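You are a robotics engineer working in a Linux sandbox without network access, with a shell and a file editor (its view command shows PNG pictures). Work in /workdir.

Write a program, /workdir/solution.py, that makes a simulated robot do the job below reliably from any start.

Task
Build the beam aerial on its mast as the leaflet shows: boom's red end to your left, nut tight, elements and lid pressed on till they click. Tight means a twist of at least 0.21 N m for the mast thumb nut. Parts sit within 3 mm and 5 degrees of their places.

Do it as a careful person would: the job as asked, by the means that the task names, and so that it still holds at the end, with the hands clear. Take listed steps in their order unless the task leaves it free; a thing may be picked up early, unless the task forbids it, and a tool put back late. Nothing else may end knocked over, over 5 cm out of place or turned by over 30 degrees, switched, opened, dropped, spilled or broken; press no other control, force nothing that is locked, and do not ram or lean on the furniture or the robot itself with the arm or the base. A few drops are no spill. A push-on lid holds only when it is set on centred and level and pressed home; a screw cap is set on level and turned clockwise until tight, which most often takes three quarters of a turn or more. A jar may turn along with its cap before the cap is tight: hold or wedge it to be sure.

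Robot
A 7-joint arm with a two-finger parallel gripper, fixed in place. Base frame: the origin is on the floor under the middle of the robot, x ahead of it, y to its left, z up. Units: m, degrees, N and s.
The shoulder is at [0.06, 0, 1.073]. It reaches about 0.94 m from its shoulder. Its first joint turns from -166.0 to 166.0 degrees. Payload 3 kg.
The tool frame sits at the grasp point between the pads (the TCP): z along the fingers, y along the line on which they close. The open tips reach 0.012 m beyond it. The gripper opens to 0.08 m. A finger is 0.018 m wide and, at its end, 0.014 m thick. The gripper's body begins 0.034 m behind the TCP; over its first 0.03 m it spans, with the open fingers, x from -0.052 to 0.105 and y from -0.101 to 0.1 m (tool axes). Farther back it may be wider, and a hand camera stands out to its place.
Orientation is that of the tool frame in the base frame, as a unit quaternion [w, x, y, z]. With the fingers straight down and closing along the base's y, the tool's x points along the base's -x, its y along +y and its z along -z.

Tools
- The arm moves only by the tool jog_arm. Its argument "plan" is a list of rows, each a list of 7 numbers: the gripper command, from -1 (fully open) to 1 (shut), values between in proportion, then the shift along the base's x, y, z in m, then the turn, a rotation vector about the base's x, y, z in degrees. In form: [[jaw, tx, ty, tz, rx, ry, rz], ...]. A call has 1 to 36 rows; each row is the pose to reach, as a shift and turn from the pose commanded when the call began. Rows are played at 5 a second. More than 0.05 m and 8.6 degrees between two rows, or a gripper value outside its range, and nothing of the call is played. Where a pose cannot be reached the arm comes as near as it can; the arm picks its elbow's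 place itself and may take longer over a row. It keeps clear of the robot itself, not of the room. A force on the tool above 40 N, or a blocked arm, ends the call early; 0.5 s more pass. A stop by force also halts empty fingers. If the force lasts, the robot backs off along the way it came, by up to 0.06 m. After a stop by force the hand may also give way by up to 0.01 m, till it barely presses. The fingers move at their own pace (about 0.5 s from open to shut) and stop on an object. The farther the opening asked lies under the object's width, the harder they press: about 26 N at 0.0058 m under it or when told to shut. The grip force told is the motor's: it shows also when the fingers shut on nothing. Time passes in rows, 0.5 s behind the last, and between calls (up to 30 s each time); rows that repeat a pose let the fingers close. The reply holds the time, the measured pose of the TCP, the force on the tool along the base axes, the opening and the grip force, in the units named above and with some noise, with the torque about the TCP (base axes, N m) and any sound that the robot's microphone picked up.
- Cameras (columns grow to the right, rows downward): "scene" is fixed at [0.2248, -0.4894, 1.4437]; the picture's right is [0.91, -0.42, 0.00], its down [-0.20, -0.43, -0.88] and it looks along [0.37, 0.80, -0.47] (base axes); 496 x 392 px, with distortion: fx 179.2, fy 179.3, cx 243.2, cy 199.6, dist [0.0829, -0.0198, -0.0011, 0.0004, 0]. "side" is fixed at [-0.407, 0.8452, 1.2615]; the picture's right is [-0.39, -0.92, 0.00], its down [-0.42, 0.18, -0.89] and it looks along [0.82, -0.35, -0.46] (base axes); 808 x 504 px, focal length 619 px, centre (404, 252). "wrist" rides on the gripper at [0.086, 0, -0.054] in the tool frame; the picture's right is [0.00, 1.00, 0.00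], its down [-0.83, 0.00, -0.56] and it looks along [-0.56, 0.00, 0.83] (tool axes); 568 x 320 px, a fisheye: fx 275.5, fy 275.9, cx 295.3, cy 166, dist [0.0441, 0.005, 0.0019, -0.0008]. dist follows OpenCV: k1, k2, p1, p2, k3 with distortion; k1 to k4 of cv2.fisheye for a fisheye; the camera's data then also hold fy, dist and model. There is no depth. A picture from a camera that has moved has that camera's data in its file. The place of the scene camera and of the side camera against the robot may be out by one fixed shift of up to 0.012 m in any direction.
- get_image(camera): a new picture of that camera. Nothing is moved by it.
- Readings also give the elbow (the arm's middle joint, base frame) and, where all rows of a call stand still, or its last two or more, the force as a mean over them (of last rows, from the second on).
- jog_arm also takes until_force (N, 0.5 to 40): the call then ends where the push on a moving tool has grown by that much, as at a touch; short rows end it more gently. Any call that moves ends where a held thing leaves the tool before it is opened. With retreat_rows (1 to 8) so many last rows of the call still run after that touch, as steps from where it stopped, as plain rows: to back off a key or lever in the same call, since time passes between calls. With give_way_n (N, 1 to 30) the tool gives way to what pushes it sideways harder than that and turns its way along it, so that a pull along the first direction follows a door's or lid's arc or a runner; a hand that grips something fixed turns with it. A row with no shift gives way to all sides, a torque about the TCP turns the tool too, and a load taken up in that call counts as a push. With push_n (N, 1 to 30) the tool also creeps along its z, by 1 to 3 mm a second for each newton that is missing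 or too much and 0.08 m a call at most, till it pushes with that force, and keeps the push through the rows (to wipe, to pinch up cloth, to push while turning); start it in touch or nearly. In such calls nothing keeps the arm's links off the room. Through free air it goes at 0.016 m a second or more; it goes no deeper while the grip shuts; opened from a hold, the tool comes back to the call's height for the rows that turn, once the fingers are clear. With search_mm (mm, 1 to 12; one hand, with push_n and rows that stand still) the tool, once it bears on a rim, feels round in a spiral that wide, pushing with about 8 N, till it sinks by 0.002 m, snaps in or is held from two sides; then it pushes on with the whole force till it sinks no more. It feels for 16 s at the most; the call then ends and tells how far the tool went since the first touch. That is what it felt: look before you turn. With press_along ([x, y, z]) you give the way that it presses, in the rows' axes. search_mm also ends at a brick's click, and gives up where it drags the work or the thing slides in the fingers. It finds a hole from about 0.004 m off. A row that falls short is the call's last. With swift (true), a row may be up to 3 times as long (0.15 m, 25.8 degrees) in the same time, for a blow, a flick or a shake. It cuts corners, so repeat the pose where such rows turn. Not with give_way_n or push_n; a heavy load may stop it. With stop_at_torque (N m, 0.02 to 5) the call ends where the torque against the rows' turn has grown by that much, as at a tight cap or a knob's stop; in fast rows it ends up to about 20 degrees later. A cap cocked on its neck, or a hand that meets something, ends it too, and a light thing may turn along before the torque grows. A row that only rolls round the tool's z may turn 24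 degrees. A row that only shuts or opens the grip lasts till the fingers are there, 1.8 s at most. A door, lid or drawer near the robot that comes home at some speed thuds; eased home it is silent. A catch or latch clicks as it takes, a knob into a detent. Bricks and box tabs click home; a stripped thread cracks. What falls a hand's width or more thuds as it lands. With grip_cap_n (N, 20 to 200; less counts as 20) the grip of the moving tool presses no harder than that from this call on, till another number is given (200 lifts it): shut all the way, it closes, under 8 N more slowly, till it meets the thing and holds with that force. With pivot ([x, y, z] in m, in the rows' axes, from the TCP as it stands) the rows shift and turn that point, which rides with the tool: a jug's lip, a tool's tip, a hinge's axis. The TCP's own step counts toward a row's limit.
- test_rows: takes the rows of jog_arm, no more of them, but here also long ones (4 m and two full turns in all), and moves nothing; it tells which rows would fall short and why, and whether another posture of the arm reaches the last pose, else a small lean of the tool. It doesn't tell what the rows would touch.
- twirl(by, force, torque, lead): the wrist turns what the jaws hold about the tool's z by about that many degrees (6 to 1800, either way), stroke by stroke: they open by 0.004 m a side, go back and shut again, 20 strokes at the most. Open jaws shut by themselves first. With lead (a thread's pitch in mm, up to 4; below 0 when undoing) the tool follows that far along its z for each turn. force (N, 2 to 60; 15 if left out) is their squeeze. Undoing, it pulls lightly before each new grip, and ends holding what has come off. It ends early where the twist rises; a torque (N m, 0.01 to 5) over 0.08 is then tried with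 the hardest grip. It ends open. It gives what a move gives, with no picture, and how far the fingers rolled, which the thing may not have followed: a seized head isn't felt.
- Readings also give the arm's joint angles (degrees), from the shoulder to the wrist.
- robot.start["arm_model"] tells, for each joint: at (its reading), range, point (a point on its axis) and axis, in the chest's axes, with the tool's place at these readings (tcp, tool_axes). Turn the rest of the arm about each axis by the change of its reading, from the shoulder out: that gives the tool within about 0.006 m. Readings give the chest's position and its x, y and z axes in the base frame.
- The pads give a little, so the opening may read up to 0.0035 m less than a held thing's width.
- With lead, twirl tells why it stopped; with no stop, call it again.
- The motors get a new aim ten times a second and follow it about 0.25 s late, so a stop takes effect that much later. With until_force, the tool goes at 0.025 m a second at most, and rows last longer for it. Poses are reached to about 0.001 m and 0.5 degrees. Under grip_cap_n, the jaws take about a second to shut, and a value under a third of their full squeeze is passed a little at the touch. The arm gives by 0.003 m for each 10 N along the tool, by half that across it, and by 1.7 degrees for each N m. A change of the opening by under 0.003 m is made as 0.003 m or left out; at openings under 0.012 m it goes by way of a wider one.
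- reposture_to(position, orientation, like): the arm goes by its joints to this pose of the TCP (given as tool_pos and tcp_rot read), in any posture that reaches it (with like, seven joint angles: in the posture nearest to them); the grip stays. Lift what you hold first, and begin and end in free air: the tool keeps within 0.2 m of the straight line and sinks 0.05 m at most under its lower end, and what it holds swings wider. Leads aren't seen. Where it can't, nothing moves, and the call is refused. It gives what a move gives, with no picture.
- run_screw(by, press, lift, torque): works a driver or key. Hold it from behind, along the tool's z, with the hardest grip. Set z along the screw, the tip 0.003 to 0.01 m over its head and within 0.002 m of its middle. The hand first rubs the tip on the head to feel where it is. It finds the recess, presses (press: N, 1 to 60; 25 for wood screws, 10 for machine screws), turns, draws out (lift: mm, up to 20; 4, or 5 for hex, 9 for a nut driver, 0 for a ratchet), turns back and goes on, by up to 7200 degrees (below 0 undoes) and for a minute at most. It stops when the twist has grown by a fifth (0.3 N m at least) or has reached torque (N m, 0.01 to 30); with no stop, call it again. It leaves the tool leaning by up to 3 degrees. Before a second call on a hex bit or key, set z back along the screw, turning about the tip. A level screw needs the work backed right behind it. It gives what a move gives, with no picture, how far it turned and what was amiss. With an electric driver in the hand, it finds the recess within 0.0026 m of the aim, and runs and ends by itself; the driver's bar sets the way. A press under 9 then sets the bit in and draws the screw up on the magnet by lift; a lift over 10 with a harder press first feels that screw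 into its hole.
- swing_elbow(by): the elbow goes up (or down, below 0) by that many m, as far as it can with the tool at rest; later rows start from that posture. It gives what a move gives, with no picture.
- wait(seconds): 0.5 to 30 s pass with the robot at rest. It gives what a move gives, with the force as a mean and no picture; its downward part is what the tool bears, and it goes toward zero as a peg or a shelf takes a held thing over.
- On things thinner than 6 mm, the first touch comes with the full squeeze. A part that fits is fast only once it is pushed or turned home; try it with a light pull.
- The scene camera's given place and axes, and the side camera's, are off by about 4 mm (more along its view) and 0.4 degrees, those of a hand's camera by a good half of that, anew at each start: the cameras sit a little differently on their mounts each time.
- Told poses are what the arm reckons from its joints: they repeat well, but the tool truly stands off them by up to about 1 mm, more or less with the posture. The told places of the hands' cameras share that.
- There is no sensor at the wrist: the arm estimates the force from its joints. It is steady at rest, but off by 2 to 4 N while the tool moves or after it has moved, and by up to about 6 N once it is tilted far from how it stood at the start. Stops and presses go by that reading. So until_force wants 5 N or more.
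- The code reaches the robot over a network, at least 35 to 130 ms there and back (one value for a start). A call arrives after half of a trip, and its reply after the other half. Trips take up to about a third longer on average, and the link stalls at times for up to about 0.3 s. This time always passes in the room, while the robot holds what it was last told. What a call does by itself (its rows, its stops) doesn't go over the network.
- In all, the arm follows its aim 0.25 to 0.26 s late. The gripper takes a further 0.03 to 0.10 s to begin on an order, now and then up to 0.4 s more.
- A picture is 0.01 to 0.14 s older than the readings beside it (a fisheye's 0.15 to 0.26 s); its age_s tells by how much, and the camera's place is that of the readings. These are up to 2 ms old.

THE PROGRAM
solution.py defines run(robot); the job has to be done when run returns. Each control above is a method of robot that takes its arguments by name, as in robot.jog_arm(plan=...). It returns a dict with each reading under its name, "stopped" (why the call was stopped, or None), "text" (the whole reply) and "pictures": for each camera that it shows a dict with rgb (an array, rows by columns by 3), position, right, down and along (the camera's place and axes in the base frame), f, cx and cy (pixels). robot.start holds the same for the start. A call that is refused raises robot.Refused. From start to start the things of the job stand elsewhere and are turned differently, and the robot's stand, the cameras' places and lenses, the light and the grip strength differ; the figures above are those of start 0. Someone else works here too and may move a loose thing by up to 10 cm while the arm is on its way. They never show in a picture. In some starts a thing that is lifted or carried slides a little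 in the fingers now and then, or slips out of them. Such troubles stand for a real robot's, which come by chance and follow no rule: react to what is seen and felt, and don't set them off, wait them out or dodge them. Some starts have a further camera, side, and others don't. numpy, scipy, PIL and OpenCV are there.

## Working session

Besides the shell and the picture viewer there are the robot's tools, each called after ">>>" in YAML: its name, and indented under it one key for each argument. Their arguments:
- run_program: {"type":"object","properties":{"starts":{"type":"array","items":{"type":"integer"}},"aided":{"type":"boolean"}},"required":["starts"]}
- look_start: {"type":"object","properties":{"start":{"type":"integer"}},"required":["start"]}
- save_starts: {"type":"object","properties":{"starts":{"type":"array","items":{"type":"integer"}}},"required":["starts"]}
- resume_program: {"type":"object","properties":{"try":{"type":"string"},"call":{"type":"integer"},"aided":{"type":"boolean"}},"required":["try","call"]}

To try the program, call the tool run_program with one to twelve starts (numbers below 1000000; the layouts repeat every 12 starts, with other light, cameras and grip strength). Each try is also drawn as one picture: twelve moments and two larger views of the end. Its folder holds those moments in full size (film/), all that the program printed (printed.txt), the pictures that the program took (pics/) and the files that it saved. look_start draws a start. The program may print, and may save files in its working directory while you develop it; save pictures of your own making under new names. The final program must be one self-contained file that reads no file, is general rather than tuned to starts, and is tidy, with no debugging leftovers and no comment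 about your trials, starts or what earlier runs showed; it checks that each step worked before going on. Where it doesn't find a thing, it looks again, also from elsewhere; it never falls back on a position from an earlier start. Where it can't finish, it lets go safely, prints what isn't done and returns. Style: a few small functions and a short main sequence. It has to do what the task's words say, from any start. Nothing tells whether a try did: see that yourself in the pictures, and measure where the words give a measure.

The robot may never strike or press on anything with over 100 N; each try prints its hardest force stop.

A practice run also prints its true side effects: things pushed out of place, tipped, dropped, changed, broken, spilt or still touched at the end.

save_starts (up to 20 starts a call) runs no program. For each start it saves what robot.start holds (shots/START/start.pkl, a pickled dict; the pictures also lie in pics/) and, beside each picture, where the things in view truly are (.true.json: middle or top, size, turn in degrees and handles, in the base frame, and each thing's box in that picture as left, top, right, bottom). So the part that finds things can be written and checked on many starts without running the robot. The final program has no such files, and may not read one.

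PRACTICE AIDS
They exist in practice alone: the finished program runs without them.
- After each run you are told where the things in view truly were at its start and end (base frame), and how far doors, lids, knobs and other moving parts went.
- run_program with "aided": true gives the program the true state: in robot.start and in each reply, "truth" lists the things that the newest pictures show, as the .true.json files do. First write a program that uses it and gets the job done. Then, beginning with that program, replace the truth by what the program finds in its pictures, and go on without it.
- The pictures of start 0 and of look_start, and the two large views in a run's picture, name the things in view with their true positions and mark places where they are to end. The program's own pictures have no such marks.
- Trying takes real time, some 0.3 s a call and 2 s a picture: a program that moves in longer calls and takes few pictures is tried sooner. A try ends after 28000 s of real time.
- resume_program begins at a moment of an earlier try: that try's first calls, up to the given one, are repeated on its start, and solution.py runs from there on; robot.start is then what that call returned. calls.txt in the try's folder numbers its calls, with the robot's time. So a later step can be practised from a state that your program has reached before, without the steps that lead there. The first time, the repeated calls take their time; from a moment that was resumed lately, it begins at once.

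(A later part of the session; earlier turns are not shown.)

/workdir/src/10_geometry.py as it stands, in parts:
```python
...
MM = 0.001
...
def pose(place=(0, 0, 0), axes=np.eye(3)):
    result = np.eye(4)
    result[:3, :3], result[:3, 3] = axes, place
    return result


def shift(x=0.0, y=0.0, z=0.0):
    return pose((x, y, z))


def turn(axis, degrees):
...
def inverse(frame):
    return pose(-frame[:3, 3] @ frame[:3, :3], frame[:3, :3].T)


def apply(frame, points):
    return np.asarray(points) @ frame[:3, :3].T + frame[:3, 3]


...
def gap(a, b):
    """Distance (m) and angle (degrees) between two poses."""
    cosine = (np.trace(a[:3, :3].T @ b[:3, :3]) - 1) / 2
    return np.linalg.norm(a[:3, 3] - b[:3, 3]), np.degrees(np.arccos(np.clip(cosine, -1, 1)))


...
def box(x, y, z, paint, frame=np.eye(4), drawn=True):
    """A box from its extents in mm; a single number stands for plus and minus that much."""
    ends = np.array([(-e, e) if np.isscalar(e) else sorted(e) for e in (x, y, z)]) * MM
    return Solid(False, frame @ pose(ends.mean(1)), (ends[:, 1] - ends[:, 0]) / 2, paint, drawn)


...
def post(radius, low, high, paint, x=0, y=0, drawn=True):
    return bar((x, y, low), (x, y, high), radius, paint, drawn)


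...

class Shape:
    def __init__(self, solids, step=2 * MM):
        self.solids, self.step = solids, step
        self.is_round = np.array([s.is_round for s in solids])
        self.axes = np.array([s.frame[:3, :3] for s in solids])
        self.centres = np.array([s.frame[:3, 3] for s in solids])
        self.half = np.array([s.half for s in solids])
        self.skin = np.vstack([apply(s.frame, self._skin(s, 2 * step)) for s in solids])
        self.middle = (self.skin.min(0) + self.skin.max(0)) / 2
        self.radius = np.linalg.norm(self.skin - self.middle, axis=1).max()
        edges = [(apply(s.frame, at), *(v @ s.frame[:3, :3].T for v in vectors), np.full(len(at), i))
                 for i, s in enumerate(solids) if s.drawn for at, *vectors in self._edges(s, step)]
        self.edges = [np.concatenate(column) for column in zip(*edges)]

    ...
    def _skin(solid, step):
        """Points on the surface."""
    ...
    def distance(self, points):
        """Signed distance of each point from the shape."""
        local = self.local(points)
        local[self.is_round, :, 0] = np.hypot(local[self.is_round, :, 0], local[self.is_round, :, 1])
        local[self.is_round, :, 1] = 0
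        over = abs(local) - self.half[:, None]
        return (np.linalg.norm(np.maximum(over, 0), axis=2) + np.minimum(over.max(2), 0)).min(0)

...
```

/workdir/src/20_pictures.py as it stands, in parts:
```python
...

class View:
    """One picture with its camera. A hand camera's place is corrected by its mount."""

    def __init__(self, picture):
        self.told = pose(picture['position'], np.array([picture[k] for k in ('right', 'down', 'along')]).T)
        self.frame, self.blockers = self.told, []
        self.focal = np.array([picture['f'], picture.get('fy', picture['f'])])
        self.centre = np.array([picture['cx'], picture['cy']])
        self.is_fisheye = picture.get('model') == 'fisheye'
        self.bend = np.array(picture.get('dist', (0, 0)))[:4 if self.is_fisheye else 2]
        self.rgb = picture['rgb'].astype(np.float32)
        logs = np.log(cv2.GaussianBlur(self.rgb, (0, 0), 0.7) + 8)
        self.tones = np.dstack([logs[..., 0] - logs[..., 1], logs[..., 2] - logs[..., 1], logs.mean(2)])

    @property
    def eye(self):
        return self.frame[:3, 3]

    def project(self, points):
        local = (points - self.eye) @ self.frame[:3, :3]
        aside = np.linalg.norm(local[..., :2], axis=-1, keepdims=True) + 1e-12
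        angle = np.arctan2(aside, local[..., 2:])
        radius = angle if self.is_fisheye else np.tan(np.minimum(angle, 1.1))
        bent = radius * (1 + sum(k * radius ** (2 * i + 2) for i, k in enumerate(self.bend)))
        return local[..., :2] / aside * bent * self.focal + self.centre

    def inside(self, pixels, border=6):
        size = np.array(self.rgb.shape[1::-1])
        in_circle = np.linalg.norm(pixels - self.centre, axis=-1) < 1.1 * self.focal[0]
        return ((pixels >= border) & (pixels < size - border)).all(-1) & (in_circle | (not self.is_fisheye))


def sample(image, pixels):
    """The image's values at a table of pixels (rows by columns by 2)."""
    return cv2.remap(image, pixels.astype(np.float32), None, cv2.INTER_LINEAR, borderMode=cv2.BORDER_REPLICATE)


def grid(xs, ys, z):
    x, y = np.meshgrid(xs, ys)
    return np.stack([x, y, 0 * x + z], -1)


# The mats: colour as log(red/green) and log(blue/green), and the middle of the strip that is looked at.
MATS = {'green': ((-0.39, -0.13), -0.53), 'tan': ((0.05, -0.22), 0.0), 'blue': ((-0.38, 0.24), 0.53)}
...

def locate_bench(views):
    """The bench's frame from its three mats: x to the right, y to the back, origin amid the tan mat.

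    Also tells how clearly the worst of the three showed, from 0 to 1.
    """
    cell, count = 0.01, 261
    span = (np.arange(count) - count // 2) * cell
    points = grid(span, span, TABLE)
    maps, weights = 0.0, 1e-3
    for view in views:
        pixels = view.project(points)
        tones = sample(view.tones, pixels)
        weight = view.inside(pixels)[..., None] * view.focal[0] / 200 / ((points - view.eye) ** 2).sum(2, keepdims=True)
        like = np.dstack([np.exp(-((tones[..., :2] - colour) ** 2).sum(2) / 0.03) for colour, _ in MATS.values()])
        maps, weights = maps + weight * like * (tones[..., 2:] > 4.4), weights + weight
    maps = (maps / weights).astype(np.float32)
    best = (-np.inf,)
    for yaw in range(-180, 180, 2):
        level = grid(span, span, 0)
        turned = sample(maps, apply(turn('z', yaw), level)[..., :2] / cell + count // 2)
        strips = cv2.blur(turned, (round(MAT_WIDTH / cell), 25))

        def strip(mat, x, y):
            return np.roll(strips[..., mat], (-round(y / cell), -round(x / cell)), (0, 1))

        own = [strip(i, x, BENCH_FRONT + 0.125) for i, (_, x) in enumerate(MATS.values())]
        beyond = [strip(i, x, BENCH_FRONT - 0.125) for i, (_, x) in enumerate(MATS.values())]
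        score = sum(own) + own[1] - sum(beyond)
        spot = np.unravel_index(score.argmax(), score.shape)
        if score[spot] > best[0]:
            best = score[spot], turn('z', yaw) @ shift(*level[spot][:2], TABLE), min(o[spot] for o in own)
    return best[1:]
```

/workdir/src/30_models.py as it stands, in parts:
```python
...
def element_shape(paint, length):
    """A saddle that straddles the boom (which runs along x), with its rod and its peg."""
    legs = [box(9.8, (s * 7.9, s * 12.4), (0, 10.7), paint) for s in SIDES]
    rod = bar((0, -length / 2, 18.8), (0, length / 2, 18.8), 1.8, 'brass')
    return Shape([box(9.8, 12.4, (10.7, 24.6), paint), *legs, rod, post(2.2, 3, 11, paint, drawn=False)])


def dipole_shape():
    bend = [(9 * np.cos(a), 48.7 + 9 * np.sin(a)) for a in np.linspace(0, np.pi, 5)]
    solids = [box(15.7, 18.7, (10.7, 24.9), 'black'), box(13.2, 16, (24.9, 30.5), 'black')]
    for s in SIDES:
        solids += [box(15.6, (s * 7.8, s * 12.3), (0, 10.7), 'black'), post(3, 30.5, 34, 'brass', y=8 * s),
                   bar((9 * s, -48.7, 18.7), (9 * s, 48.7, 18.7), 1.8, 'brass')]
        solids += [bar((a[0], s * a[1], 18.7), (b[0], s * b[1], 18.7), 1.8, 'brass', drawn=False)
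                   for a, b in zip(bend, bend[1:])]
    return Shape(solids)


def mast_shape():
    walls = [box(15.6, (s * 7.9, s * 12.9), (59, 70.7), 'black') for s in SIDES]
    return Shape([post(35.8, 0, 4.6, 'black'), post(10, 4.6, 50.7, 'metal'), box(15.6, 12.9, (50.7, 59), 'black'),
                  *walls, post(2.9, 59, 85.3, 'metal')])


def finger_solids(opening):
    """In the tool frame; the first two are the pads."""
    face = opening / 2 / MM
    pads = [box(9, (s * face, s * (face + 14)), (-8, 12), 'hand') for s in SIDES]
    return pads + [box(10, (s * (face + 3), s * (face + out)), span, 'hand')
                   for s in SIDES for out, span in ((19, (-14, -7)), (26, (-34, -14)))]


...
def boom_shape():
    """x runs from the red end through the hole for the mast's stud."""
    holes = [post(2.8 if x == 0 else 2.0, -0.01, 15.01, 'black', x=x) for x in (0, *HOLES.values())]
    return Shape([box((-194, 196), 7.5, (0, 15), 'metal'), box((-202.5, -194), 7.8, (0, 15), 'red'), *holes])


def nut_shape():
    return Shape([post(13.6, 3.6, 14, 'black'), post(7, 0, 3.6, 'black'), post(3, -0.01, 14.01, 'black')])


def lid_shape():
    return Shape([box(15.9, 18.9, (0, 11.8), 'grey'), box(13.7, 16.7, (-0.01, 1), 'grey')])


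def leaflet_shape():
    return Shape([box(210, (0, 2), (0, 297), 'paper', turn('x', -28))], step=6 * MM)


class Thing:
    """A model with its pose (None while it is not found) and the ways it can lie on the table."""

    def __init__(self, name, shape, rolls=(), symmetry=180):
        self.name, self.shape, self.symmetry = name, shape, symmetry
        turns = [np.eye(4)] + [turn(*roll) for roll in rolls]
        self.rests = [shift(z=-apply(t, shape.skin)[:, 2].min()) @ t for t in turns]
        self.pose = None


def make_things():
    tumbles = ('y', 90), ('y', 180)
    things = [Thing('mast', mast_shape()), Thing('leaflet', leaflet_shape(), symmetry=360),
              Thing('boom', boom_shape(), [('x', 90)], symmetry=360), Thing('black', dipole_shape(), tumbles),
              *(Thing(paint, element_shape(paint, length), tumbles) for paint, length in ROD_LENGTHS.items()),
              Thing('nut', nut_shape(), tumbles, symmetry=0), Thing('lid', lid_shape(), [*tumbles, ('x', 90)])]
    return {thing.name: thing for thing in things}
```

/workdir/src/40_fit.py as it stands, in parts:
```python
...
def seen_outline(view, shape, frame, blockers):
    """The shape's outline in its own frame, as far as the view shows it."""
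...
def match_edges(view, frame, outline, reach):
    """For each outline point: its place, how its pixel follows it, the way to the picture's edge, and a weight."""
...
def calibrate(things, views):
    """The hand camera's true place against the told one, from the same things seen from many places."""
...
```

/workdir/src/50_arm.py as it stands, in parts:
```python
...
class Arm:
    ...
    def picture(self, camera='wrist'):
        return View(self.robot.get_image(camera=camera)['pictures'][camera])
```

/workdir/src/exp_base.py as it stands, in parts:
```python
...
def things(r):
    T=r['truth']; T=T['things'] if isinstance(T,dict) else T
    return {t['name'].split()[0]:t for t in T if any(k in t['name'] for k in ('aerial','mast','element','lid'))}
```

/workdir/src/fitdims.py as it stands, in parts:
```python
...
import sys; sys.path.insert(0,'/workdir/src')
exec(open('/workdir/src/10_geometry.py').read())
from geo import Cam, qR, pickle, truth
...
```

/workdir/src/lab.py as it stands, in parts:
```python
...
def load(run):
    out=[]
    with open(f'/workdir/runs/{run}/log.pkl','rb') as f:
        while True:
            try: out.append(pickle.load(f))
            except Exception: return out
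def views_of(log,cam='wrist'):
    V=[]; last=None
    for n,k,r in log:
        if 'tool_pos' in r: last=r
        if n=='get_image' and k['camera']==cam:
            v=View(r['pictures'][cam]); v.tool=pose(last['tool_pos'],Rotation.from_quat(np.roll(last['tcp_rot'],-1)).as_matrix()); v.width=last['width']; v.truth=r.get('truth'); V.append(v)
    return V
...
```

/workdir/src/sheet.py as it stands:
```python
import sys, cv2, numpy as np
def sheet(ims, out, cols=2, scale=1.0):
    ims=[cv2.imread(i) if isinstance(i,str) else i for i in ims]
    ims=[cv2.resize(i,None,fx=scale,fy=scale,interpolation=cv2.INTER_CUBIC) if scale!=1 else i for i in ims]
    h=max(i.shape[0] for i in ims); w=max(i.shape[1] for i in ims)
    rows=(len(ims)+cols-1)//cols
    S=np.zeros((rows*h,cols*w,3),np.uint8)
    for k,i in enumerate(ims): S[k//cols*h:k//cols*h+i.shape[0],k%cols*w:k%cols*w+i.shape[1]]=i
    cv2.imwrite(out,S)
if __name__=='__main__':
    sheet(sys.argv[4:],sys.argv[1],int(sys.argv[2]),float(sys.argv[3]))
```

View /workdir/v/a.png

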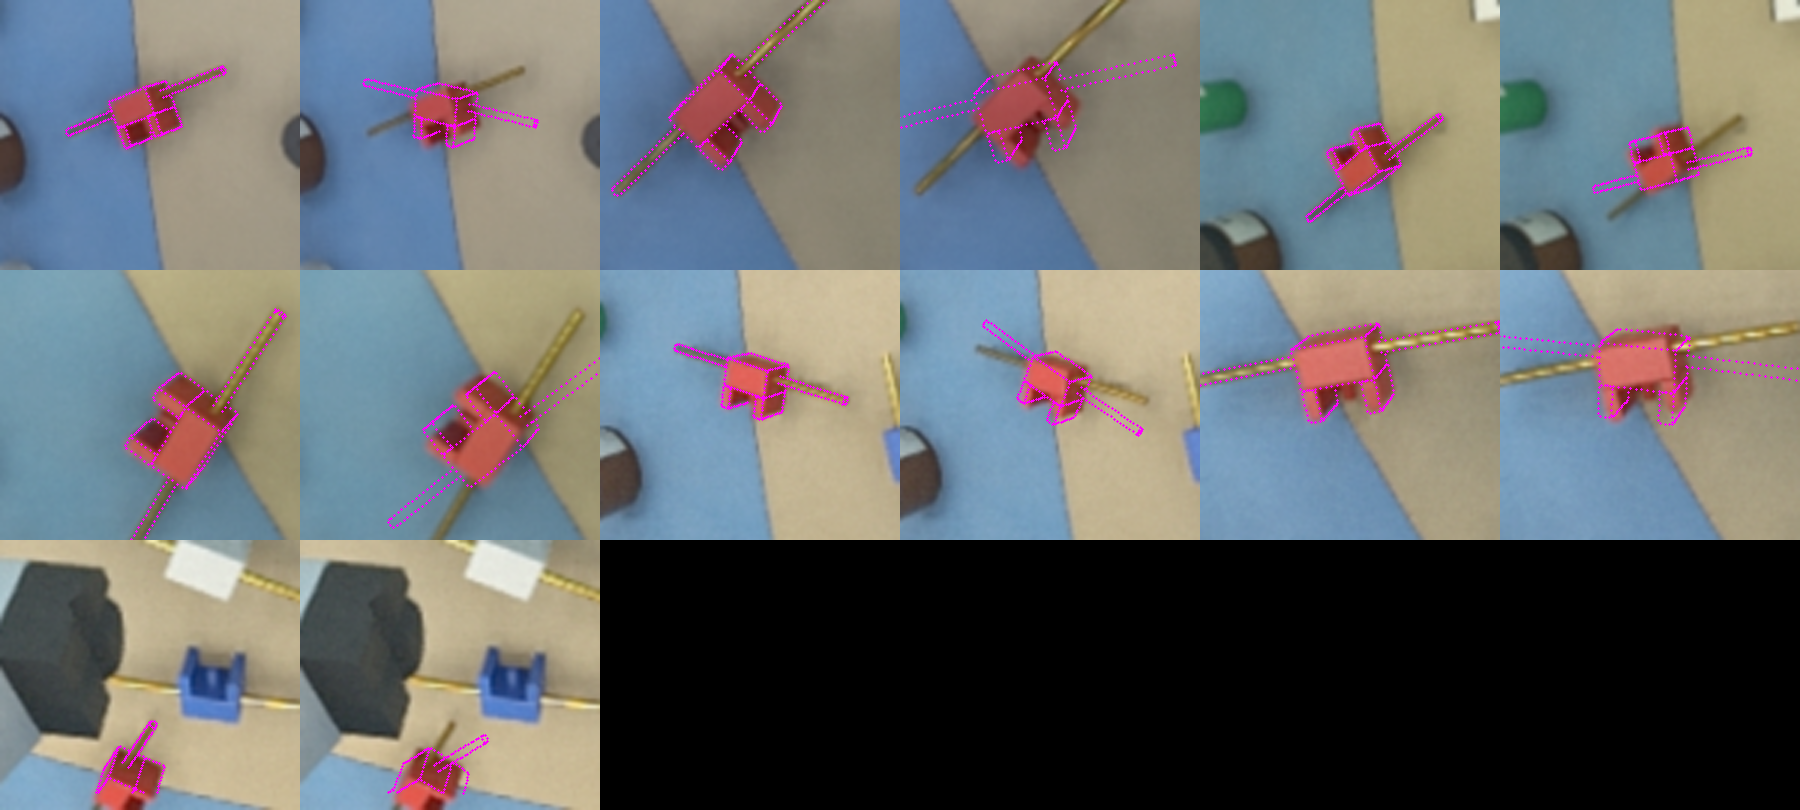

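```bash
cd /workdir; python3 - <<'E'
s=open('/workdir/src/20_pictures.py').read()
a=s.index('class View'); b=s.index('    @property')
s=s[:a]+'''# Each colour as log(red/green), log(blue/green) and the mean logarithm, then how far each of them may stray.
PAINTS = {'black': (-0.07, 0.0, 3.6, 0.12, 0.15, 0.75), 'metal': (-0.04, -0.01, 5.3, 0.09, 0.1, 0.75),
          'paper': (-0.03, -0.06, 5.2, 0.07, 0.07, 0.7), 'white': (-0.06, -0.04, 5.2, 0.08, 0.09, 0.75),
          'grey': (-0.11, 0.04, 4.8, 0.07, 0.08, 0.6), 'red': (0.9, -0.1, 4.3, 0.42, 0.25, 1.3),
          'orange': (0.49, -0.68, 4.3, 0.18, 0.35, 1.3), 'yellow': (0.08, -1.2, 4.5, 0.14, 0.42, 1.3),
          'green': (-0.67, -0.58, 4.1, 0.34, 0.22, 1.3), 'blue': (-0.44, 0.6, 4.4, 0.26, 0.2, 1.3),
          'purple': (0.3, 0.6, 4.4, 0.16, 0.34, 1.3), 'brass': (0.09, -0.62, 4.7, 0.14, 0.27, 1.0),
          'green mat': (-0.41, -0.15, 4.8, 0.13, 0.11, 0.9), 'tan mat': (0.04, -0.21, 4.9, 0.11, 0.1, 0.9),
          'blue mat': (-0.38, 0.27, 4.8, 0.13, 0.13, 0.9)}
MATS = {'green mat': -0.53, 'tan mat': 0.0, 'blue mat': 0.53}
MAT_WIDTH, BENCH_FRONT = 0.53, -0.31


def likeness(tones, paint):
    """From 0 to 1, how much these tones look like the paint."""
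    colour, stray = np.array(PAINTS[paint], np.float32).reshape(2, 3)
    return 1 / (1 + (((tones - colour) / stray) ** 2).sum(-1) ** 3)


class View:
    """One picture with its camera; a hand camera's comes with its mount and with the fingers that stand in it."""

    def __init__(self, picture, mount=np.eye(4), cast=0.0, blockers=()):
        self.told = pose(picture['position'], np.array([picture[k] for k in ('right', 'down', 'along')]).T)
        self.frame, self.blockers = self.told @ mount, blockers
        self.focal = np.array([picture['f'], picture.get('fy', picture['f'])])
        self.centre = np.array([picture['cx'], picture['cy']])
        self.is_fisheye = picture.get('model') == 'fisheye'
        self.bend = np.array(picture.get('dist', (0, 0)))[:4 if self.is_fisheye else 2]
        self.rgb = picture['rgb'].astype(np.float32)
        logs = np.log(cv2.GaussianBlur(self.rgb, (0, 0), 0.7) + 8)
        self.tones = np.dstack([logs[..., 0] - logs[..., 1], logs[..., 2] - logs[..., 1], logs.mean(2)]) - cast
        pixels = np.dstack(np.meshgrid(*map(np.arange, self.rgb.shape[1::-1])))
        self.open = self.inside(pixels, 2).astype(np.float32) * (1 - self.cover(blockers, 15))

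'''+s[b:]
s=s.replace('''

def sample(''','''
    def cover(self, items, margin):
        """1 where these shapes stand in the picture, widened by the margin (pixels); else 0."""
        mask = np.zeros(self.rgb.shape[:2], np.uint8)
        for shape, frame in items:
            for patch in shape.patches:
                cv2.fillConvexPoly(mask, cv2.convexHull(self.project(apply(frame, patch)).round().astype(np.int32)), 1)
        return cv2.dilate(mask, np.ones((2 * margin + 1,) * 2, np.uint8))


def sample(''')
a=s.index('# The mats: colour'); b=s.index('def locate_bench')
s=s[:a]+s[b:]
s=s.replace("np.dstack([np.exp(-((tones[..., :2] - colour) ** 2).sum(2) / 0.03) for colour, _ in MATS.values()])","np.dstack([np.exp(-((tones[..., :2] - PAINTS[mat][:2]) ** 2).sum(2) / 0.03) for mat in MATS])")
s=s.replace("for i, (_, x) in enumerate(MATS.values())","for i, x in enumerate(MATS.values())")
open('/workdir/src/20_pictures.py','w').write(s)
s=open('/workdir/src/10_geometry.py').read()
s=s.replace('''        self.skin = np.vstack([apply(s.frame, self._skin(s, 2 * step)) for s in solids])
''','''        self.patches = [apply(s.frame, self._skin(s, 2 * step)) for s in solids]
        self.skin = np.vstack(self.patches)
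''')
open('/workdir/src/10_geometry.py','w').write(s)
s=open('/workdir/src/30_models.py').read()
s=s.replace("post(10, 4.6, 50.7, 'metal')","post(10, 4.6, 50.7, None)").replace("post(2.9, 59, 85.3, 'metal')","post(2.9, 59, 85.3, None)")
s=s.replace("-0.01, 15.01, 'black', x=x)","-0.01, 15.01, None, x=x)").replace("post(3, -0.01, 14.01, 'black')","post(3, -0.01, 14.01, None)").replace("(-0.01, 1), 'grey')","(-0.01, 1), None)")
s=s.replace("'hand'","None").replace("post(2.2, 3, 11, paint, drawn=False)","post(2.2, 3, 11, None, drawn=False)").replace("post(3, 30.5, 34, 'brass', y=8 * s)","post(3, 30.5, 34, None, y=8 * s)")
s=s.replace('''        self.pose = None
''','''        self.probes = colour_probes(shape)
        self.pose = None
''')
s=s.replace('''class Thing:''','''def colour_probes(shape, count=16):
    """For each paint: points within the shape, which must show it, and points beside it, which must not."""
    rng, probes = np.random.default_rng(0), {}
    for paint in dict.fromkeys(s.paint for s in shape.solids if s.paint):
        solids = [s for s in shape.solids if s.paint == paint]
        within = np.vstack([apply(s.frame, rng.uniform(-1, 1, (int(4e3 * s.half.max()), 3))
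                                  * np.maximum(s.half * (0.8 if s.is_round else 1) - 2.5 * MM, 0)) for s in solids])
        if paint == 'brass':
            within = within[Shape([s for s in shape.solids if s.paint != paint]).distance(within) > 5 * MM]
        within = rng.permutation(within[within[:, 2] < 0.08])
        beside = np.repeat(within, 8, 0) + rng.normal(0, 14 * MM, (8 * len(within), 3))
        beside = rng.permutation(beside[(abs(shape.distance(beside) - 8 * MM) < 3 * MM)])
        probes[paint] = within[:count], beside[:4 * count]
    return probes


class Thing:''')
open('/workdir/src/30_models.py','w').write(s)
E
cat > src/45_find.py <<'E'


# ---------------------------------------------------------------- finding things

CELL = 3 * MM


def edge_support(shape, frame, views, blockers=()):
    """The share of the outline that lies on edges in the pictures, and how many points of it they show."""
    hits = count = 0.0
    for view in views:
        outline = seen_outline(view, shape, frame, blockers)
        if len(outline[0]):
            _, _, offsets, weights = match_edges(view, frame, outline, 3)
            hits += (weights * np.exp(-offsets ** 2 / 1.5)).sum()
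            count += np.where(outline[4], 0.4, 1).sum()
    return hits / max(count, 1), count


class ColourField:
    """How much each cell above a part of the bench looks like a paint, averaged over the views."""

    def __init__(self, views, frame, half_x, half_y):
        self.views, self.frame, self.tones, self.layers = views, frame, {}, {}
        self.xs, self.ys = (CELL * np.arange(-(h // CELL), h // CELL + 1) for h in (half_x, half_y))
        self.pad = 80

    def layer(self, paint, level):
        if level not in self.tones:
            points = apply(self.frame, grid(self.xs, self.ys, level * CELL))
            self.tones[level] = [view.project(points).astype(np.float32) for view in self.views]
        if (paint, level) not in self.layers:
            weights = [sample(view.open, pixels) for view, pixels in zip(self.views, self.tones[level])]
            likes = [sample(view.like(paint), pixels) for view, pixels in zip(self.views, self.tones[level])]
            mean = sum(w * like for w, like in zip(weights, likes)) / (sum(weights) + 0.3)
            self.layers[paint, level] = np.pad(mean, self.pad)
        return self.layers[paint, level]

    def mean(self, paint, points):
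        """For each cell, the mean over the points, taken as offsets from it."""
        total = np.zeros((len(self.ys), len(self.xs)), np.float32)
        for x, y, level in (points / CELL).round().astype(int):
            total += self.layer(paint, level)[self.pad + y:, self.pad + x:][:len(self.ys), :len(self.xs)]
        return total / len(points)

    def guesses(self, thing, rest):
        """The two most likely poses of the thing lying that way, each with its score."""
        best = best_yaw = 0.0
        full = thing.symmetry if abs(rest[2, 2]) > 0.9 else 360
        for yaw in np.arange(0, max(full, 1), np.degrees(1.5 * CELL / thing.shape.radius)):
            frame, score = turn('z', yaw) @ rest, 0.0
            for paint, (within, beside) in thing.probes.items():
                beside = apply(frame, beside)
                beside = beside[np.argsort(abs(beside[:, 2] - apply(frame, within)[:, 2].mean()))[:len(within)]]
                score += self.mean(paint, apply(frame, within)) - self.mean(paint, beside)
            best, best_yaw = np.maximum(best, score), np.where(score > best, yaw, best_yaw)
        for _ in range(2):
            y, x = np.unravel_index(best.argmax(), best.shape)
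            yield best[y, x] / len(thing.probes), self.frame @ shift(self.xs[x], self.ys[y]) @ turn('z', best_yaw[y, x]) @ rest
            cv2.circle(best, (int(x), int(y)), 7, 0, -1)


def find(thing, field, others):
    """The thing's best pose in the field, with a merit from 0 to 1."""
    guesses = sorted((g for rest in thing.rests for g in field.guesses(thing, rest)), key=lambda g: -g[0])
    results = [(0.0, None)]
    for score, frame in guesses:
        if score > max(0.12, 0.55 * guesses[0][0]):
            frame = fit(thing.shape, frame, field.views, others)
            middle = apply(frame, thing.shape.middle[None])
            if all(shape.distance(apply(inverse(where), middle))[0] > 5 * MM for shape, where in others):
                results.append((edge_support(thing.shape, frame, field.views, others)[0] * min(1, 0.5 + score), frame))
                print(thing.name, round(score, 2), round(results[-1][0], 2), frame[2, 2].round()) if VERBOSE else 0
    return max(results, key=lambda result: result[0])
VERBOSE = False
E
python3 - <<'E'
s=open('/workdir/src/20_pictures.py').read()
s=s.replace('''    def cover(self''','''    def like(self, paint):
        if paint not in self.likes:
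            self.likes[paint] = likeness(self.tones, paint)
        return self.likes[paint]

    def cover(self''').replace("self.frame, self.blockers = self.told @ mount, blockers","self.frame, self.blockers, self.likes = self.told @ mount, blockers, {}")
s=s.replace("logs.mean(2)]) - cast","logs.mean(2)]) - np.float32(cast)")
open('/workdir/src/20_pictures.py','w').write(s)
s=open('/workdir/src/lab.py').read()
s=s.replace("v=View(r['pictures'][cam]); v.tool=pose(last['tool_pos'],Rotation.from_quat(np.roll(last['tcp_rot'],-1)).as_matrix());","tool=pose(last['tool_pos'],Rotation.from_quat(np.roll(last['tcp_rot'],-1)).as_matrix()); v=View(r['pictures'][cam],blockers=[(Shape(finger_solids(last['width'])),tool)] if cam=='wrist' else ()); v.tool=tool;")
open('/workdir/src/lab.py','w').write(s)
E
cat > /tmp/a.py <<'E'
exec(open('/workdir/src/lab.py').read())
ref=pickle.load(open('v/ref2.pkl','rb'))
def err(th,a,b):
    if a is None: return 999,0
    d=np.linalg.norm(apply(a,th.shape.middle)-apply(b,th.shape.middle))*1e3
    ang=0 if th.symmetry==0 and abs(a[2,2]-b[2,2])<.1 else min(gap(a,b@turn('z',k))[1] for k in ((0,180) if th.symmetry==180 else (0,)))
    return d,ang
for i in map(int,sys.argv[1:]):
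    L=load(f'009_start{i}'); V=views_of(L); things=make_things(); M,P=ref[i]
    bench,_=locate_bench([View(p) for p in L[0][2]['pictures'].values()])
    pts=apply(bench,grid(np.linspace(-.2,.2,20),np.linspace(-.25,0,20),0))
    cast=np.median(np.vstack([sample(v.tones,v.project(pts))[sample(v.open,v.project(pts))>.9] for v in V]),0)-PAINTS['tan mat'][:3]
    for v in V: v.tones-=np.float32(cast)
    t0=time.time(); F=ColourField(V,bench@shift(0,-.05),.45,.29); others=[]; line=''
    for n,th in things.items():
        m,T=find(th,F,others)
        if T is not None: others.append((th.shape,T))
        d,a=err(th,T,P[n]); line+=f'{n} {m:.2f}'+(f'!!{d:.0f}/{a:.0f} ' if d>6 or a>5 else ' ')
    print(i,round(time.time()-t0,1),line)
E
python3 /tmp/a.py 0 1 2 3 4 5 > /tmp/o1 & python3 /tmp/a.py 6 7 8 9 10 11 > /tmp/o2; wait; cat /tmp/o1 /tmp/o2
```

```text
0 7.9 mast 0.22!!9/20 leaflet 0.31!!282/56 boom 0.61!!6/90 black 0.32 white 0.37!!7/90 red 0.59 orange 0.56!!7/1 yellow 0.32!!6/180 green 0.37!!6/1 blue 0.34!!5/5 purple 0.34!!6/2 nut 0.44!!6/180 lid 0.48!!639/112 
1 7.7 mast 0.21!!8/16 leaflet 0.12!!325/23 boom 0.58 black 0.65 white 0.69 red 0.73 orange 0.64 yellow 0.67 green 0.68 blue 0.71 purple 0.65 nut 0.65 lid 0.58 
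2 7.1 mast 0.38!!2/7 leaflet 0.15!!266/62 boom 0.66 black 0.53 white 0.52 red 0.68 orange 0.62 yellow 0.50 green 0.49 blue 0.52 purple 0.55 nut 0.61 lid 0.41!!3/180 
3 7.5 mast 0.37!!3/10 leaflet 0.12!!157/52 boom 0.56!!1/90 black 0.44 white 0.39 red 0.62 orange 0.66 yellow 0.38 green 0.43 blue 0.45 purple 0.46 nut 0.58 lid 0.36!!3/7 
4 7.4 mast 0.15!!414/80 leaflet 0.16!!151/12 boom 0.44!!2/90 black 0.48 white 0.44 red 0.56 orange 0.67 yellow 0.47 green 0.50 blue 0.47 purple 0.47 nut 0.54 lid 0.57 
5 7.8 mast 0.58 leaflet 0.20!!300/44 boom 0.63 black 0.59 white 0.63 red 0.70 orange 0.75 yellow 0.62 green 0.63 blue 0.63 purple 0.66 nut 0.68 lid 0.46!!523/93 
6 7.5 mast 0.29!!4/16 leaflet 0.11!!141/53 boom 0.59 black 0.50 white 0.54 red 0.48!!559/90 orange 0.35!!221/103 yellow 0.48 green 0.50 blue 0.56 purple 0.00!!999/0 nut 0.55!!1/180 lid 0.44!!3/180 
7 6.3 mast 0.19!!7/14 leaflet 0.09!!207/64 boom 0.71 black 0.50 white 0.56 red 0.67 orange 0.55 yellow 0.57 green 0.60 blue 0.39!!3/90 purple 0.55 nut 0.64 lid 0.40!!583/96 
8 7.0 mast 0.29 leaflet 0.12!!146/44 boom 0.73 black 0.65 white 0.66 red 0.78 orange 0.66 yellow 0.70 green 0.68 blue 0.73 purple 0.68 nut 0.72 lid 0.48!!1/180 
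9 7.3 mast 0.22 leaflet 0.28!!295/42 boom 0.63!!5/90 black 0.47!!3/180 white 0.40!!6/90 red 0.54 orange 0.68 yellow 0.45 green 0.54 blue 0.38 purple 0.40 nut 0.45!!4/180 lid 0.52 
10 7.4 mast 0.51 leaflet 0.14!!118/35 boom 0.65!!1/90 black 0.55 white 0.22!!608/117 red 0.64 orange 0.62 yellow 0.56 green 0.60 blue 0.65 purple 0.59 nut 0.72 lid 0.55 
11 7.4 mast 0.24!!7/25 leaflet 0.12!!274/52 boom 0.44!!2/90 black 0.57 white 0.50 red 0.61 orange 0.65 yellow 0.47 green 0.57 blue 0.59 purple 0.56 nut 0.56 lid 0.35!!548/93 
```

```bash
cd /workdir; python3 - <<'E'
s=open('/workdir/src/30_models.py').read()
s=s.replace("""    return Shape([box(210, (0, 2), (0, 297), 'paper', turn('x', -28))], step=6 * MM)""","""    \"\"\"The sheet leans back on its stand; seen from the front, the strip behind its foot has the colour of paper.\"\"\"
    return Shape([box(210, (0, 2), (0, 297), None, turn('x', -28)), box(205, (3, 40), (0, 1), 'paper', drawn=False),
                  box(190, (40, 170), (0, 1), None, drawn=False)], step=5 * MM)""")
open('/workdir/src/30_models.py','w').write(s)
s=open('/workdir/src/45_find.py').read()
a=s.index('def find(')
s=s[:a]+'''def find(thing, field, others):
    """The thing's best pose in the field, with a merit from 0 to 1."""
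    guesses = sorted((g for rest in thing.rests for g in field.guesses(thing, rest)), key=lambda g: -g[0])
    results = []
    for score, frame in guesses:
        if score > max(0.12, 0.55 * guesses[0][0]):
            frame = fit(thing.shape, frame, field.views, others)
            middle = apply(frame, thing.shape.middle)
            if all(shape.distance(apply(inverse(where), middle[None]))[0] > 5 * MM for shape, where in others):
                share, count = edge_support(thing.shape, frame, field.views, others)
                share *= (1.0 if frame[2, 2] > 0.9 else 0.96) * count / (count + 20)
                results.append((share * min(1, 0.4 + score), (share - 0.4) * count, middle, frame))
                print(thing.name, round(score, 2), round(share, 2), round(results[-1][1]), middle, frame[2, 2].round()) if VERBOSE else 0
    if not results:
        return 0.0, None
    merit, _, place, _ = max(results, key=lambda result: result[0])
    return merit, max((r for r in results if r[0] > 0.8 * merit and np.linalg.norm(r[2] - place) < 0.02), key=lambda r: r[1])[3]
VERBOSE = False
'''
open('/workdir/src/45_find.py','w').write(s)
E
cat > /tmp/a.py <<'E'
exec(open('/workdir/src/lab.py').read())
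ref=pickle.load(open('v/ref2.pkl','rb'))
def err(th,a,b):
    if a is None: return 999,0
    d=np.linalg.norm(apply(a,th.shape.middle)-apply(b,th.shape.middle))*1e3
    ang=0 if th.symmetry==0 and abs(a[2,2]-b[2,2])<.1 else min(gap(a,b@turn('z',k))[1] for k in ((0,180) if th.symmetry==180 else (0,)))
    return d,ang
for i in map(int,sys.argv[1:]):
    L=load(f'009_start{i}'); V=views_of(L); things=make_things(); M,P=ref[i]
    bench,_=locate_bench([View(p) for p in L[0][2]['pictures'].values()])
    pts=apply(bench,grid(np.linspace(-.2,.2,20),np.linspace(-.25,0,20),0))
    cast=np.median(np.vstack([sample(v.tones,v.project(pts))[sample(v.open,v.project(pts))>.9] for v in V]),0)-PAINTS['tan mat'][:3]
    for v in V: v.tones-=np.float32(cast)
    t0=time.time(); F=ColourField(V,bench@shift(0,-.05),.45,.29); use=[]
    for n in ('black','red','orange','yellow','green','blue','purple'):
        m,things[n].pose=find(things[n],F,[])
        if m>.25: use.append(things[n])
    for k in range(3): M1=calibrate(use,V)
    F=ColourField(V,bench@shift(0,-.05),.45,.29); others=[]; line=''
    for n,th in things.items():
        VERBOSE=len(sys.argv)==2
        m,T=find(th,F,others); th.pose=T
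        if T is not None: others.append((th.shape,T))
        d,a=err(th,T,P[n]); line+=f'{n} {m:.2f}'+(f'!!{d:.0f}/{a:.0f} ' if d>6 or a>5 else ' ')
    M2=calibrate([t for t in things.values() if t.pose is not None and t.name!='leaflet'],V)
    print(i,round(time.time()-t0,1),(M1-M)[:3,3].round(4)*1e3,(M2-M)[:3,3].round(4)*1e3,line)
E
cat > /tmp/par.sh <<'E'
python3 $1 0 1 2 3 4 5 > /tmp/o1 2>&1 & python3 $1 6 7 8 9 10 11 > /tmp/o2 2>&1; wait; cat /tmp/o1 /tmp/o2
E
export OMP_NUM_THREADS=1 OPENBLAS_NUM_THREADS=1; bash /tmp/par.sh /tmp/a.py
```

```text
0 12.3 [-0.1 -0.2  0.1] [-0.  -0.1 -0.1] mast 0.13!!408/85 leaflet 0.14!!229/176 boom 0.75 black 0.67 white 0.75 red 0.69 orange 0.65 yellow 0.77 green 0.74 blue 0.76 purple 0.77 nut 0.74 lid 0.37!!630/38 
1 12.4 [-0.2 -0.3  0.3] [ 0.  -0.2  0.1] mast 0.22!!4/21 leaflet 0.11!!234/178 boom 0.71 black 0.67 white 0.72 red 0.68 orange 0.60 yellow 0.72 green 0.70 blue 0.70 purple 0.74 nut 0.66 lid 0.32!!562/75 
2 12.3 [-0.1  0.1  0.2] [-0.  -0.3 -0.1] mast 0.56 leaflet 0.11!!207/179 boom 0.70 black 0.62 white 0.66 red 0.60 orange 0.57 yellow 0.68 green 0.56 blue 0.61 purple 0.69 nut 0.58 lid 0.28!!16/90 
3 12.5 [-0.2 -0.1  0.2] [ 0.1 -0.1  0. ] mast 0.23!!4/16 leaflet 0.11!!214/180 boom 0.74 black 0.67 white 0.67 red 0.69 orange 0.73 yellow 0.70 green 0.69 blue 0.76 purple 0.75 nut 0.69 lid 0.38!!524/111 
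4 12.5 [-0.2 -0.1  0. ] [ 0.  -0.1  0. ] mast 0.23!!4/17 leaflet 0.19!!197/3 boom 0.74 black 0.70 white 0.62 red 0.61 orange 0.67 yellow 0.71 green 0.62 blue 0.71 purple 0.72 nut 0.65 lid 0.65 
5 13.0 [-0.1 -0.1 -0. ] [-0.1 -0.1 -0. ] mast 0.40!!1/46 leaflet 0.16!!256/178 boom 0.69 black 0.66 white 0.63 red 0.68 orange 0.70 yellow 0.70 green 0.69 blue 0.71 purple 0.74 nut 0.68 lid 0.42!!524/93 
6 12.0 [-0.2 -0.1  0.1] [-0.2 -0.   0.1] mast 0.16!!9/30 leaflet 0.11!!214/179 boom 0.78 black 0.70 white 0.69 red 0.53!!463/95 orange 0.67 yellow 0.74 green 0.00!!999/0 blue 0.73 purple 0.72 nut 0.70 lid 0.30!!674/90 
7 12.2 [ 0.  -0.1 -0.1] [-0.  0.  0.] mast 0.59 leaflet 0.12!!323/7 boom 0.69 black 0.59 white 0.51 red 0.61 orange 0.54 yellow 0.66 green 0.64 blue 0.72 purple 0.66 nut 0.63 lid 0.56 
8 11.5 [0.1 0.4 0.1] [-0.1 -0.   0.1] mast 0.24 leaflet 0.11!!236/177 boom 0.71 black 0.70 white 0.67 red 0.73 orange 0.65 yellow 0.76 green 0.69 blue 0.71 purple 0.69 nut 0.69 lid 0.41!!644/92 
9 12.0 [0.2 0.1 0.4] [ 0.1 -0.  -0.1] mast 0.20!!6/21 leaflet 0.10!!218/178 boom 0.71 black 0.70 white 0.70 red 0.70 orange 0.70 yellow 0.71 green 0.68 blue 0.74 purple 0.71 nut 0.72 lid 0.42!!633/91 
10 12.4 [-0.3 -0.4 -0. ] [ 0.  -0.1 -0. ] mast 0.46!!1/8 leaflet 0.11!!209/179 boom 0.70 black 0.65 white 0.57 red 0.63 orange 0.62 yellow 0.64 green 0.64 blue 0.68 purple 0.68 nut 0.58 lid 0.31!!579/104 
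11 12.6 [-0.  -0.  -0.1] [ 0.1 -0.1 -0.1] mast 0.24!!3/19 leaflet 0.09!!211/179 boom 0.60 black 0.63 white 0.64 red 0.65 orange 0.58 yellow 0.61 green 0.63 blue 0.65 purple 0.47 nut 0.55 lid 0.33!!538/108 
```

```bash
cd /workdir; python3 - <<'E'
s=open('/workdir/src/45_find.py').read()
s=s.replace("mean = sum(w * like for w, like in zip(weights, likes)) / (sum(weights) + 0.3)","mean = (sum(w * like for w, like in zip(weights, likes)) + 0.1) / (sum(weights) + 0.2)")
s=s.replace("np.pad(mean, self.pad)","np.pad(mean, self.pad, constant_values=0.5)")
open('/workdir/src/45_find.py','w').write(s)
E
export OMP_NUM_THREADS=1 OPENBLAS_NUM_THREADS=1; python3 /tmp/a.py 3 | grep -E "^(mast|leaf|lid|3 )"; cat > /tmp/b.py <<'E'
exec(open('/workdir/src/lab.py').read())
ref=pickle.load(open('v/ref2.pkl','rb')); ims=[]
for i in (3,0):
    L=load(f'009_start{i}'); V=views_of(L); things=make_things(); M,P=ref[i]
    for v in V: v.frame=v.told@M
    bench,_=locate_bench([View(p) for p in L[0][2]['pictures'].values()])
    pts=apply(bench,grid(np.linspace(-.2,.2,20),np.linspace(-.25,0,20),0))
    cast=np.median(np.vstack([sample(v.tones,v.project(pts))[sample(v.open,v.project(pts))>.9] for v in V]),0)-PAINTS['tan mat'][:3]
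    for v in V: v.tones-=np.float32(cast)
    F=ColourField(V,bench@shift(0,-.05),.45,.29)
    for p,l in (('paper',0),('black',0),('black',19)): ims.append(cv2.cvtColor((F.layer(p,l)[80:-80,80:-80][::-1]*255).astype(np.uint8),cv2.COLOR_GRAY2BGR))
    print(P['mast'][:3,3],P['leaflet'][:3,3])
print(things['mast'].probes['black'][0]*1e3)
sheet(ims,'v/a.png',3,2)
E
python3 /tmp/b.py
```

```text
mast 0.5 0.26 -387 [0.538 0.574 0.783] 1.0
mast 0.48 0.13 -221 [0.7   0.204 0.783] 1.0
leaflet 0.55 0.11 -53 [0.529 0.76  0.872] 1.0
leaflet 0.54 0.1 -57 [0.509 0.77  0.872] 1.0
lid 0.75 0.24 -38 [0.777 0.271 0.746] 1.0
lid 0.7 0.2 -73 [0.772 0.277 0.746] -1.0
lid 0.67 0.33 -20 [0.697 0.205 0.756] 0.0
lid 0.66 0.38 -7 [0.692 0.208 0.759] -0.0
lid 0.58 0.14 -242 [0.48  0.674 0.756] -0.0
lid 0.55 0.18 -225 [0.477 0.678 0.759] 0.0
3 12.5 [-0.1 -0.2  0.1] [ 0.1 -0.1  0. ] mast 0.23!!5/21 leaflet 0.10!!215/180 boom 0.74 black 0.68 white 0.67 red 0.69 orange 0.73 yellow 0.70 green 0.69 blue 0.77 purple 0.75 nut 0.69 lid 0.38!!524/111 
[0.534 0.576 0.74 ] [0.67  0.653 0.741]
[0.427 0.683 0.74 ] [0.529 0.767 0.741]
[[ 17.199  -7.813   2.3  ]
 [-21.448  -5.46    2.3  ]
 [-16.513  22.746   2.3  ]
 [ -3.285  -0.557  53.915]
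 [-18.209   4.91    2.3  ]
 [  3.319  10.4    66.658]
 [  6.786  10.4    64.043]
 [  9.876   8.21   53.359]
 [ -3.643   1.6    54.942]
 [ -3.79    2.858  55.43 ]
 [ 11.794 -10.4    61.943]
 [  3.37   10.4    62.906]
 [ -7.096   4.062  55.496]
 [ -0.873 -10.4    65.01 ]
 [ 10.36   -6.864  53.694]
 [ -3.775  -5.766  54.13 ]]
```

View /workdir/v/a.png

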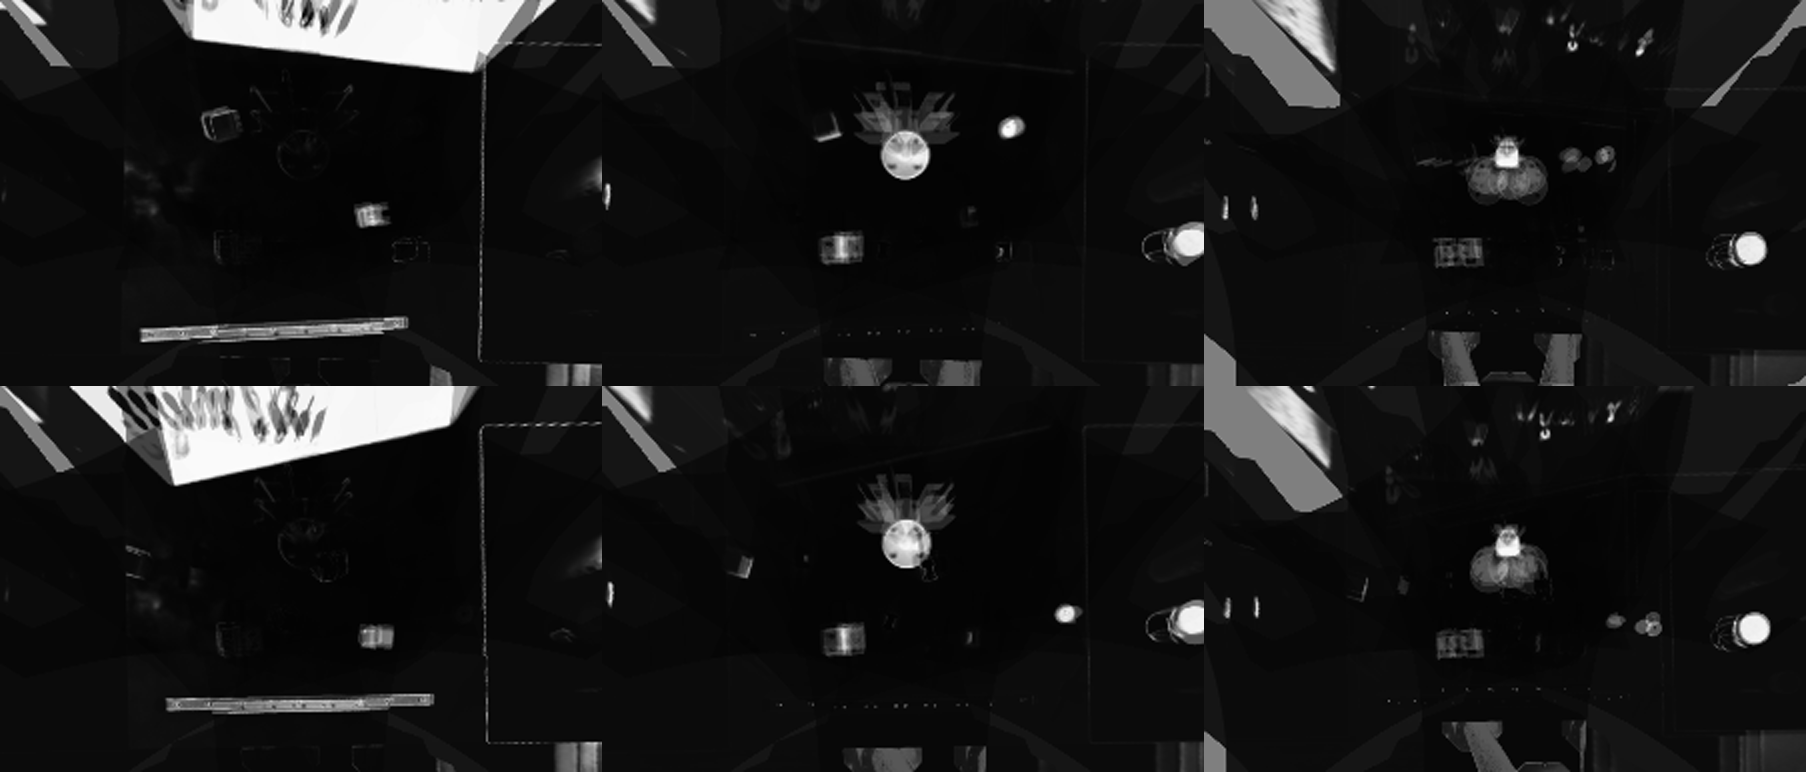

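```bash
cd /workdir; python3 - <<'E'
s=open('/workdir/src/30_models.py').read()
a=s.index('def colour_probes'); b=s.index('class Thing')
s=s[:a]+'''def colour_probes(shape, rest, count=18):
    """For each paint: points within the resting shape, which must show it, and points beside it, which must not."""
    rng, probes = np.random.default_rng(0), {}
    for paint in dict.fromkeys(s.paint for s in shape.solids if s.paint):
        within = np.vstack([apply(s.frame, rng.uniform(-1, 1, (int(1e5 * np.prod(np.sort(s.half)[1:]) ** 0.75), 3))
                                  * np.maximum(s.half * (0.8 if s.is_round else 1) - 2 * MM, 0))
                            for s in shape.solids if s.paint == paint])
        if paint == 'brass':
            within = within[Shape([s for s in shape.solids if s.paint != paint]).distance(within) > 5 * MM]
        within = apply(rest, rng.permutation(within)[:300])
        beside = np.tile(within, (8, 1)) + rng.normal(0, 16 * MM, (8 * len(within), 3)) * (1, 1, 0)
        beside = beside[abs(shape.distance(apply(inverse(rest), beside)) - 7 * MM) < 3 * MM]
        probes[paint] = scattered(within, count), scattered(beside, count)
    return probes


'''+s[b:]
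s=s.replace("self.probes = colour_probes(shape)","self.probes = [colour_probes(shape, rest) for rest in self.rests]")
open('/workdir/src/30_models.py','w').write(s)
s=open('/workdir/src/10_geometry.py').read()
s=s.replace('''class Shape:''','''def scattered(points, count):
    """So many of the points, as far apart as they can be."""
    chosen, distances = [0], np.inf
    while len(chosen) < count:
        distances = np.minimum(distances, np.linalg.norm(points - points[chosen[-1]], axis=1))
        chosen.append(distances.argmax())
    return points[chosen]


class Shape:''')
open('/workdir/src/10_geometry.py','w').write(s)
s=open('/workdir/src/45_find.py').read()
a=s.index('    def guesses'); b=s.index('def find(')
s=s[:a]+'''    def guesses(self, thing, rest, probes):
        """The three most likely poses of the thing lying that way, each with its score."""
        best = best_yaw = 0.0
        full = thing.symmetry if abs(rest[2, 2]) > 0.9 else 360
        for yaw in np.arange(0, max(full, 1), np.degrees(1.5 * CELL / thing.shape.radius)):
            score = sum(self.mean(paint, apply(turn('z', yaw), within)) - self.mean(paint, apply(turn('z', yaw), beside))
                        for paint, (within, beside) in probes.items()) / len(probes)
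            best, best_yaw = np.maximum(best, score), np.where(score > best, yaw, best_yaw)
        for _ in range(3):
            y, x = np.unravel_index(best.argmax(), best.shape)
            yield best[y, x], self.frame @ shift(self.xs[x], self.ys[y]) @ turn('z', best_yaw[y, x]) @ rest
            cv2.circle(best, (int(x), int(y)), 10, 0, -1)


'''+s[b:]
s=s.replace("for rest in thing.rests for g in field.guesses(thing, rest))","for way in zip(thing.rests, thing.probes) for g in field.guesses(thing, *way))")
open('/workdir/src/45_find.py','w').write(s)
E
export OMP_NUM_THREADS=1 OPENBLAS_NUM_THREADS=1;  bash /tmp/par.sh /tmp/a.py | cut -c1-250
```

```text
0 12.0 [-0.3 -0.2  0.1] [-0.  -0.  -0.1] mast 0.72 leaflet 0.65!!25/2 boom 0.75 black 0.70 white 0.75 red 0.69 orange 0.67 yellow 0.77 green 0.74 blue 0.76 purple 0.77 nut 0.74 lid 0.79 
1 12.3 [-0.2 -0.3  0.3] [-0.  -0.1  0.1] mast 0.71 leaflet 0.67!!24/1 boom 0.71 black 0.66 white 0.72 red 0.68 orange 0.59 yellow 0.72 green 0.69 blue 0.71 purple 0.73 nut 0.66 lid 0.62 
2 12.1 [-0.1  0.1  0.2] [ 0.  -0.3 -0.1] mast 0.62 leaflet 0.74 boom 0.70 black 0.64 white 0.66 red 0.63 orange 0.52 yellow 0.68 green 0.58 blue 0.61 purple 0.69 nut 0.58 lid 0.76 
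3 13.3 [-0.2 -0.   0.2] [-0.1 -0.1  0.1] mast 0.73 leaflet 0.72!!25/2 boom 0.74 black 0.72 white 0.67 red 0.69 orange 0.73 yellow 0.70 green 0.69 blue 0.76 purple 0.75 nut 0.69 lid 0.69 
4 15.1 [-0.2 -0.   0.1] [-0.  -0.1  0. ] mast 0.71 leaflet 0.74!!9/3 boom 0.72 black 0.70 white 0.62 red 0.68 orange 0.67 yellow 0.71 green 0.63 blue 0.71 purple 0.70 nut 0.64 lid 0.65 
5 14.5 [-0.1 -0.1 -0. ] [-0.  -0.1 -0. ] mast 0.65 leaflet 0.70!!11/2 boom 0.69 black 0.66 white 0.63 red 0.68 orange 0.70 yellow 0.70 green 0.69 blue 0.71 purple 0.74 nut 0.68 lid 0.65 
6 11.7 [-0.1 -0.8  0.8] [-0.3 -0.1  0.1] mast 0.67 leaflet 0.74!!11/2 boom 0.77 black 0.68 white 0.69 red 0.56!!463/95 orange 0.68 yellow 0.72 green 0.00!!999/0 blue 0.72 purple 0.70 nut 0.67 lid 0.72 
7 12.0 [ 0.  -0.1 -0.1] [-0.  0.  0.] mast 0.66 leaflet 0.68!!15/3 boom 0.69 black 0.65 white 0.58 red 0.61 orange 0.54 yellow 0.66 green 0.64 blue 0.72 purple 0.66 nut 0.64 lid 0.57 
8 11.5 [0.1 0.4 0.1] [-0.1 -0.   0.1] mast 0.73 leaflet 0.69!!6/2 boom 0.71 black 0.67 white 0.68 red 0.73 orange 0.65 yellow 0.76 green 0.69 blue 0.71 purple 0.68 nut 0.69 lid 0.68 
9 12.0 [ 0.3 -1.2  1.9] [-0.1  0.1  0.1] mast 0.57 leaflet 0.72!!10/1 boom 0.58 black 0.62 white 0.60 red 0.63 orange 0.68 yellow 0.64 green 0.64 blue 0.59 purple 0.62 nut 0.62 lid 0.70 
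10 14.8 [-0.3 -0.3 -0. ] [ 0.  -0.1  0. ] mast 0.62 leaflet 0.64!!25/2 boom 0.70 black 0.60 white 0.57 red 0.63 orange 0.61 yellow 0.64 green 0.64 blue 0.68 purple 0.68 nut 0.58 lid 0.59 
11 14.9 [-0.  -0.  -0.1] [ 0.1 -0.1 -0.1] mast 0.64 leaflet 0.59!!16/2 boom 0.60 black 0.62 white 0.63 red 0.65 orange 0.56 yellow 0.60 green 0.63 blue 0.65 purple 0.64 nut 0.55 lid 0.59 
```

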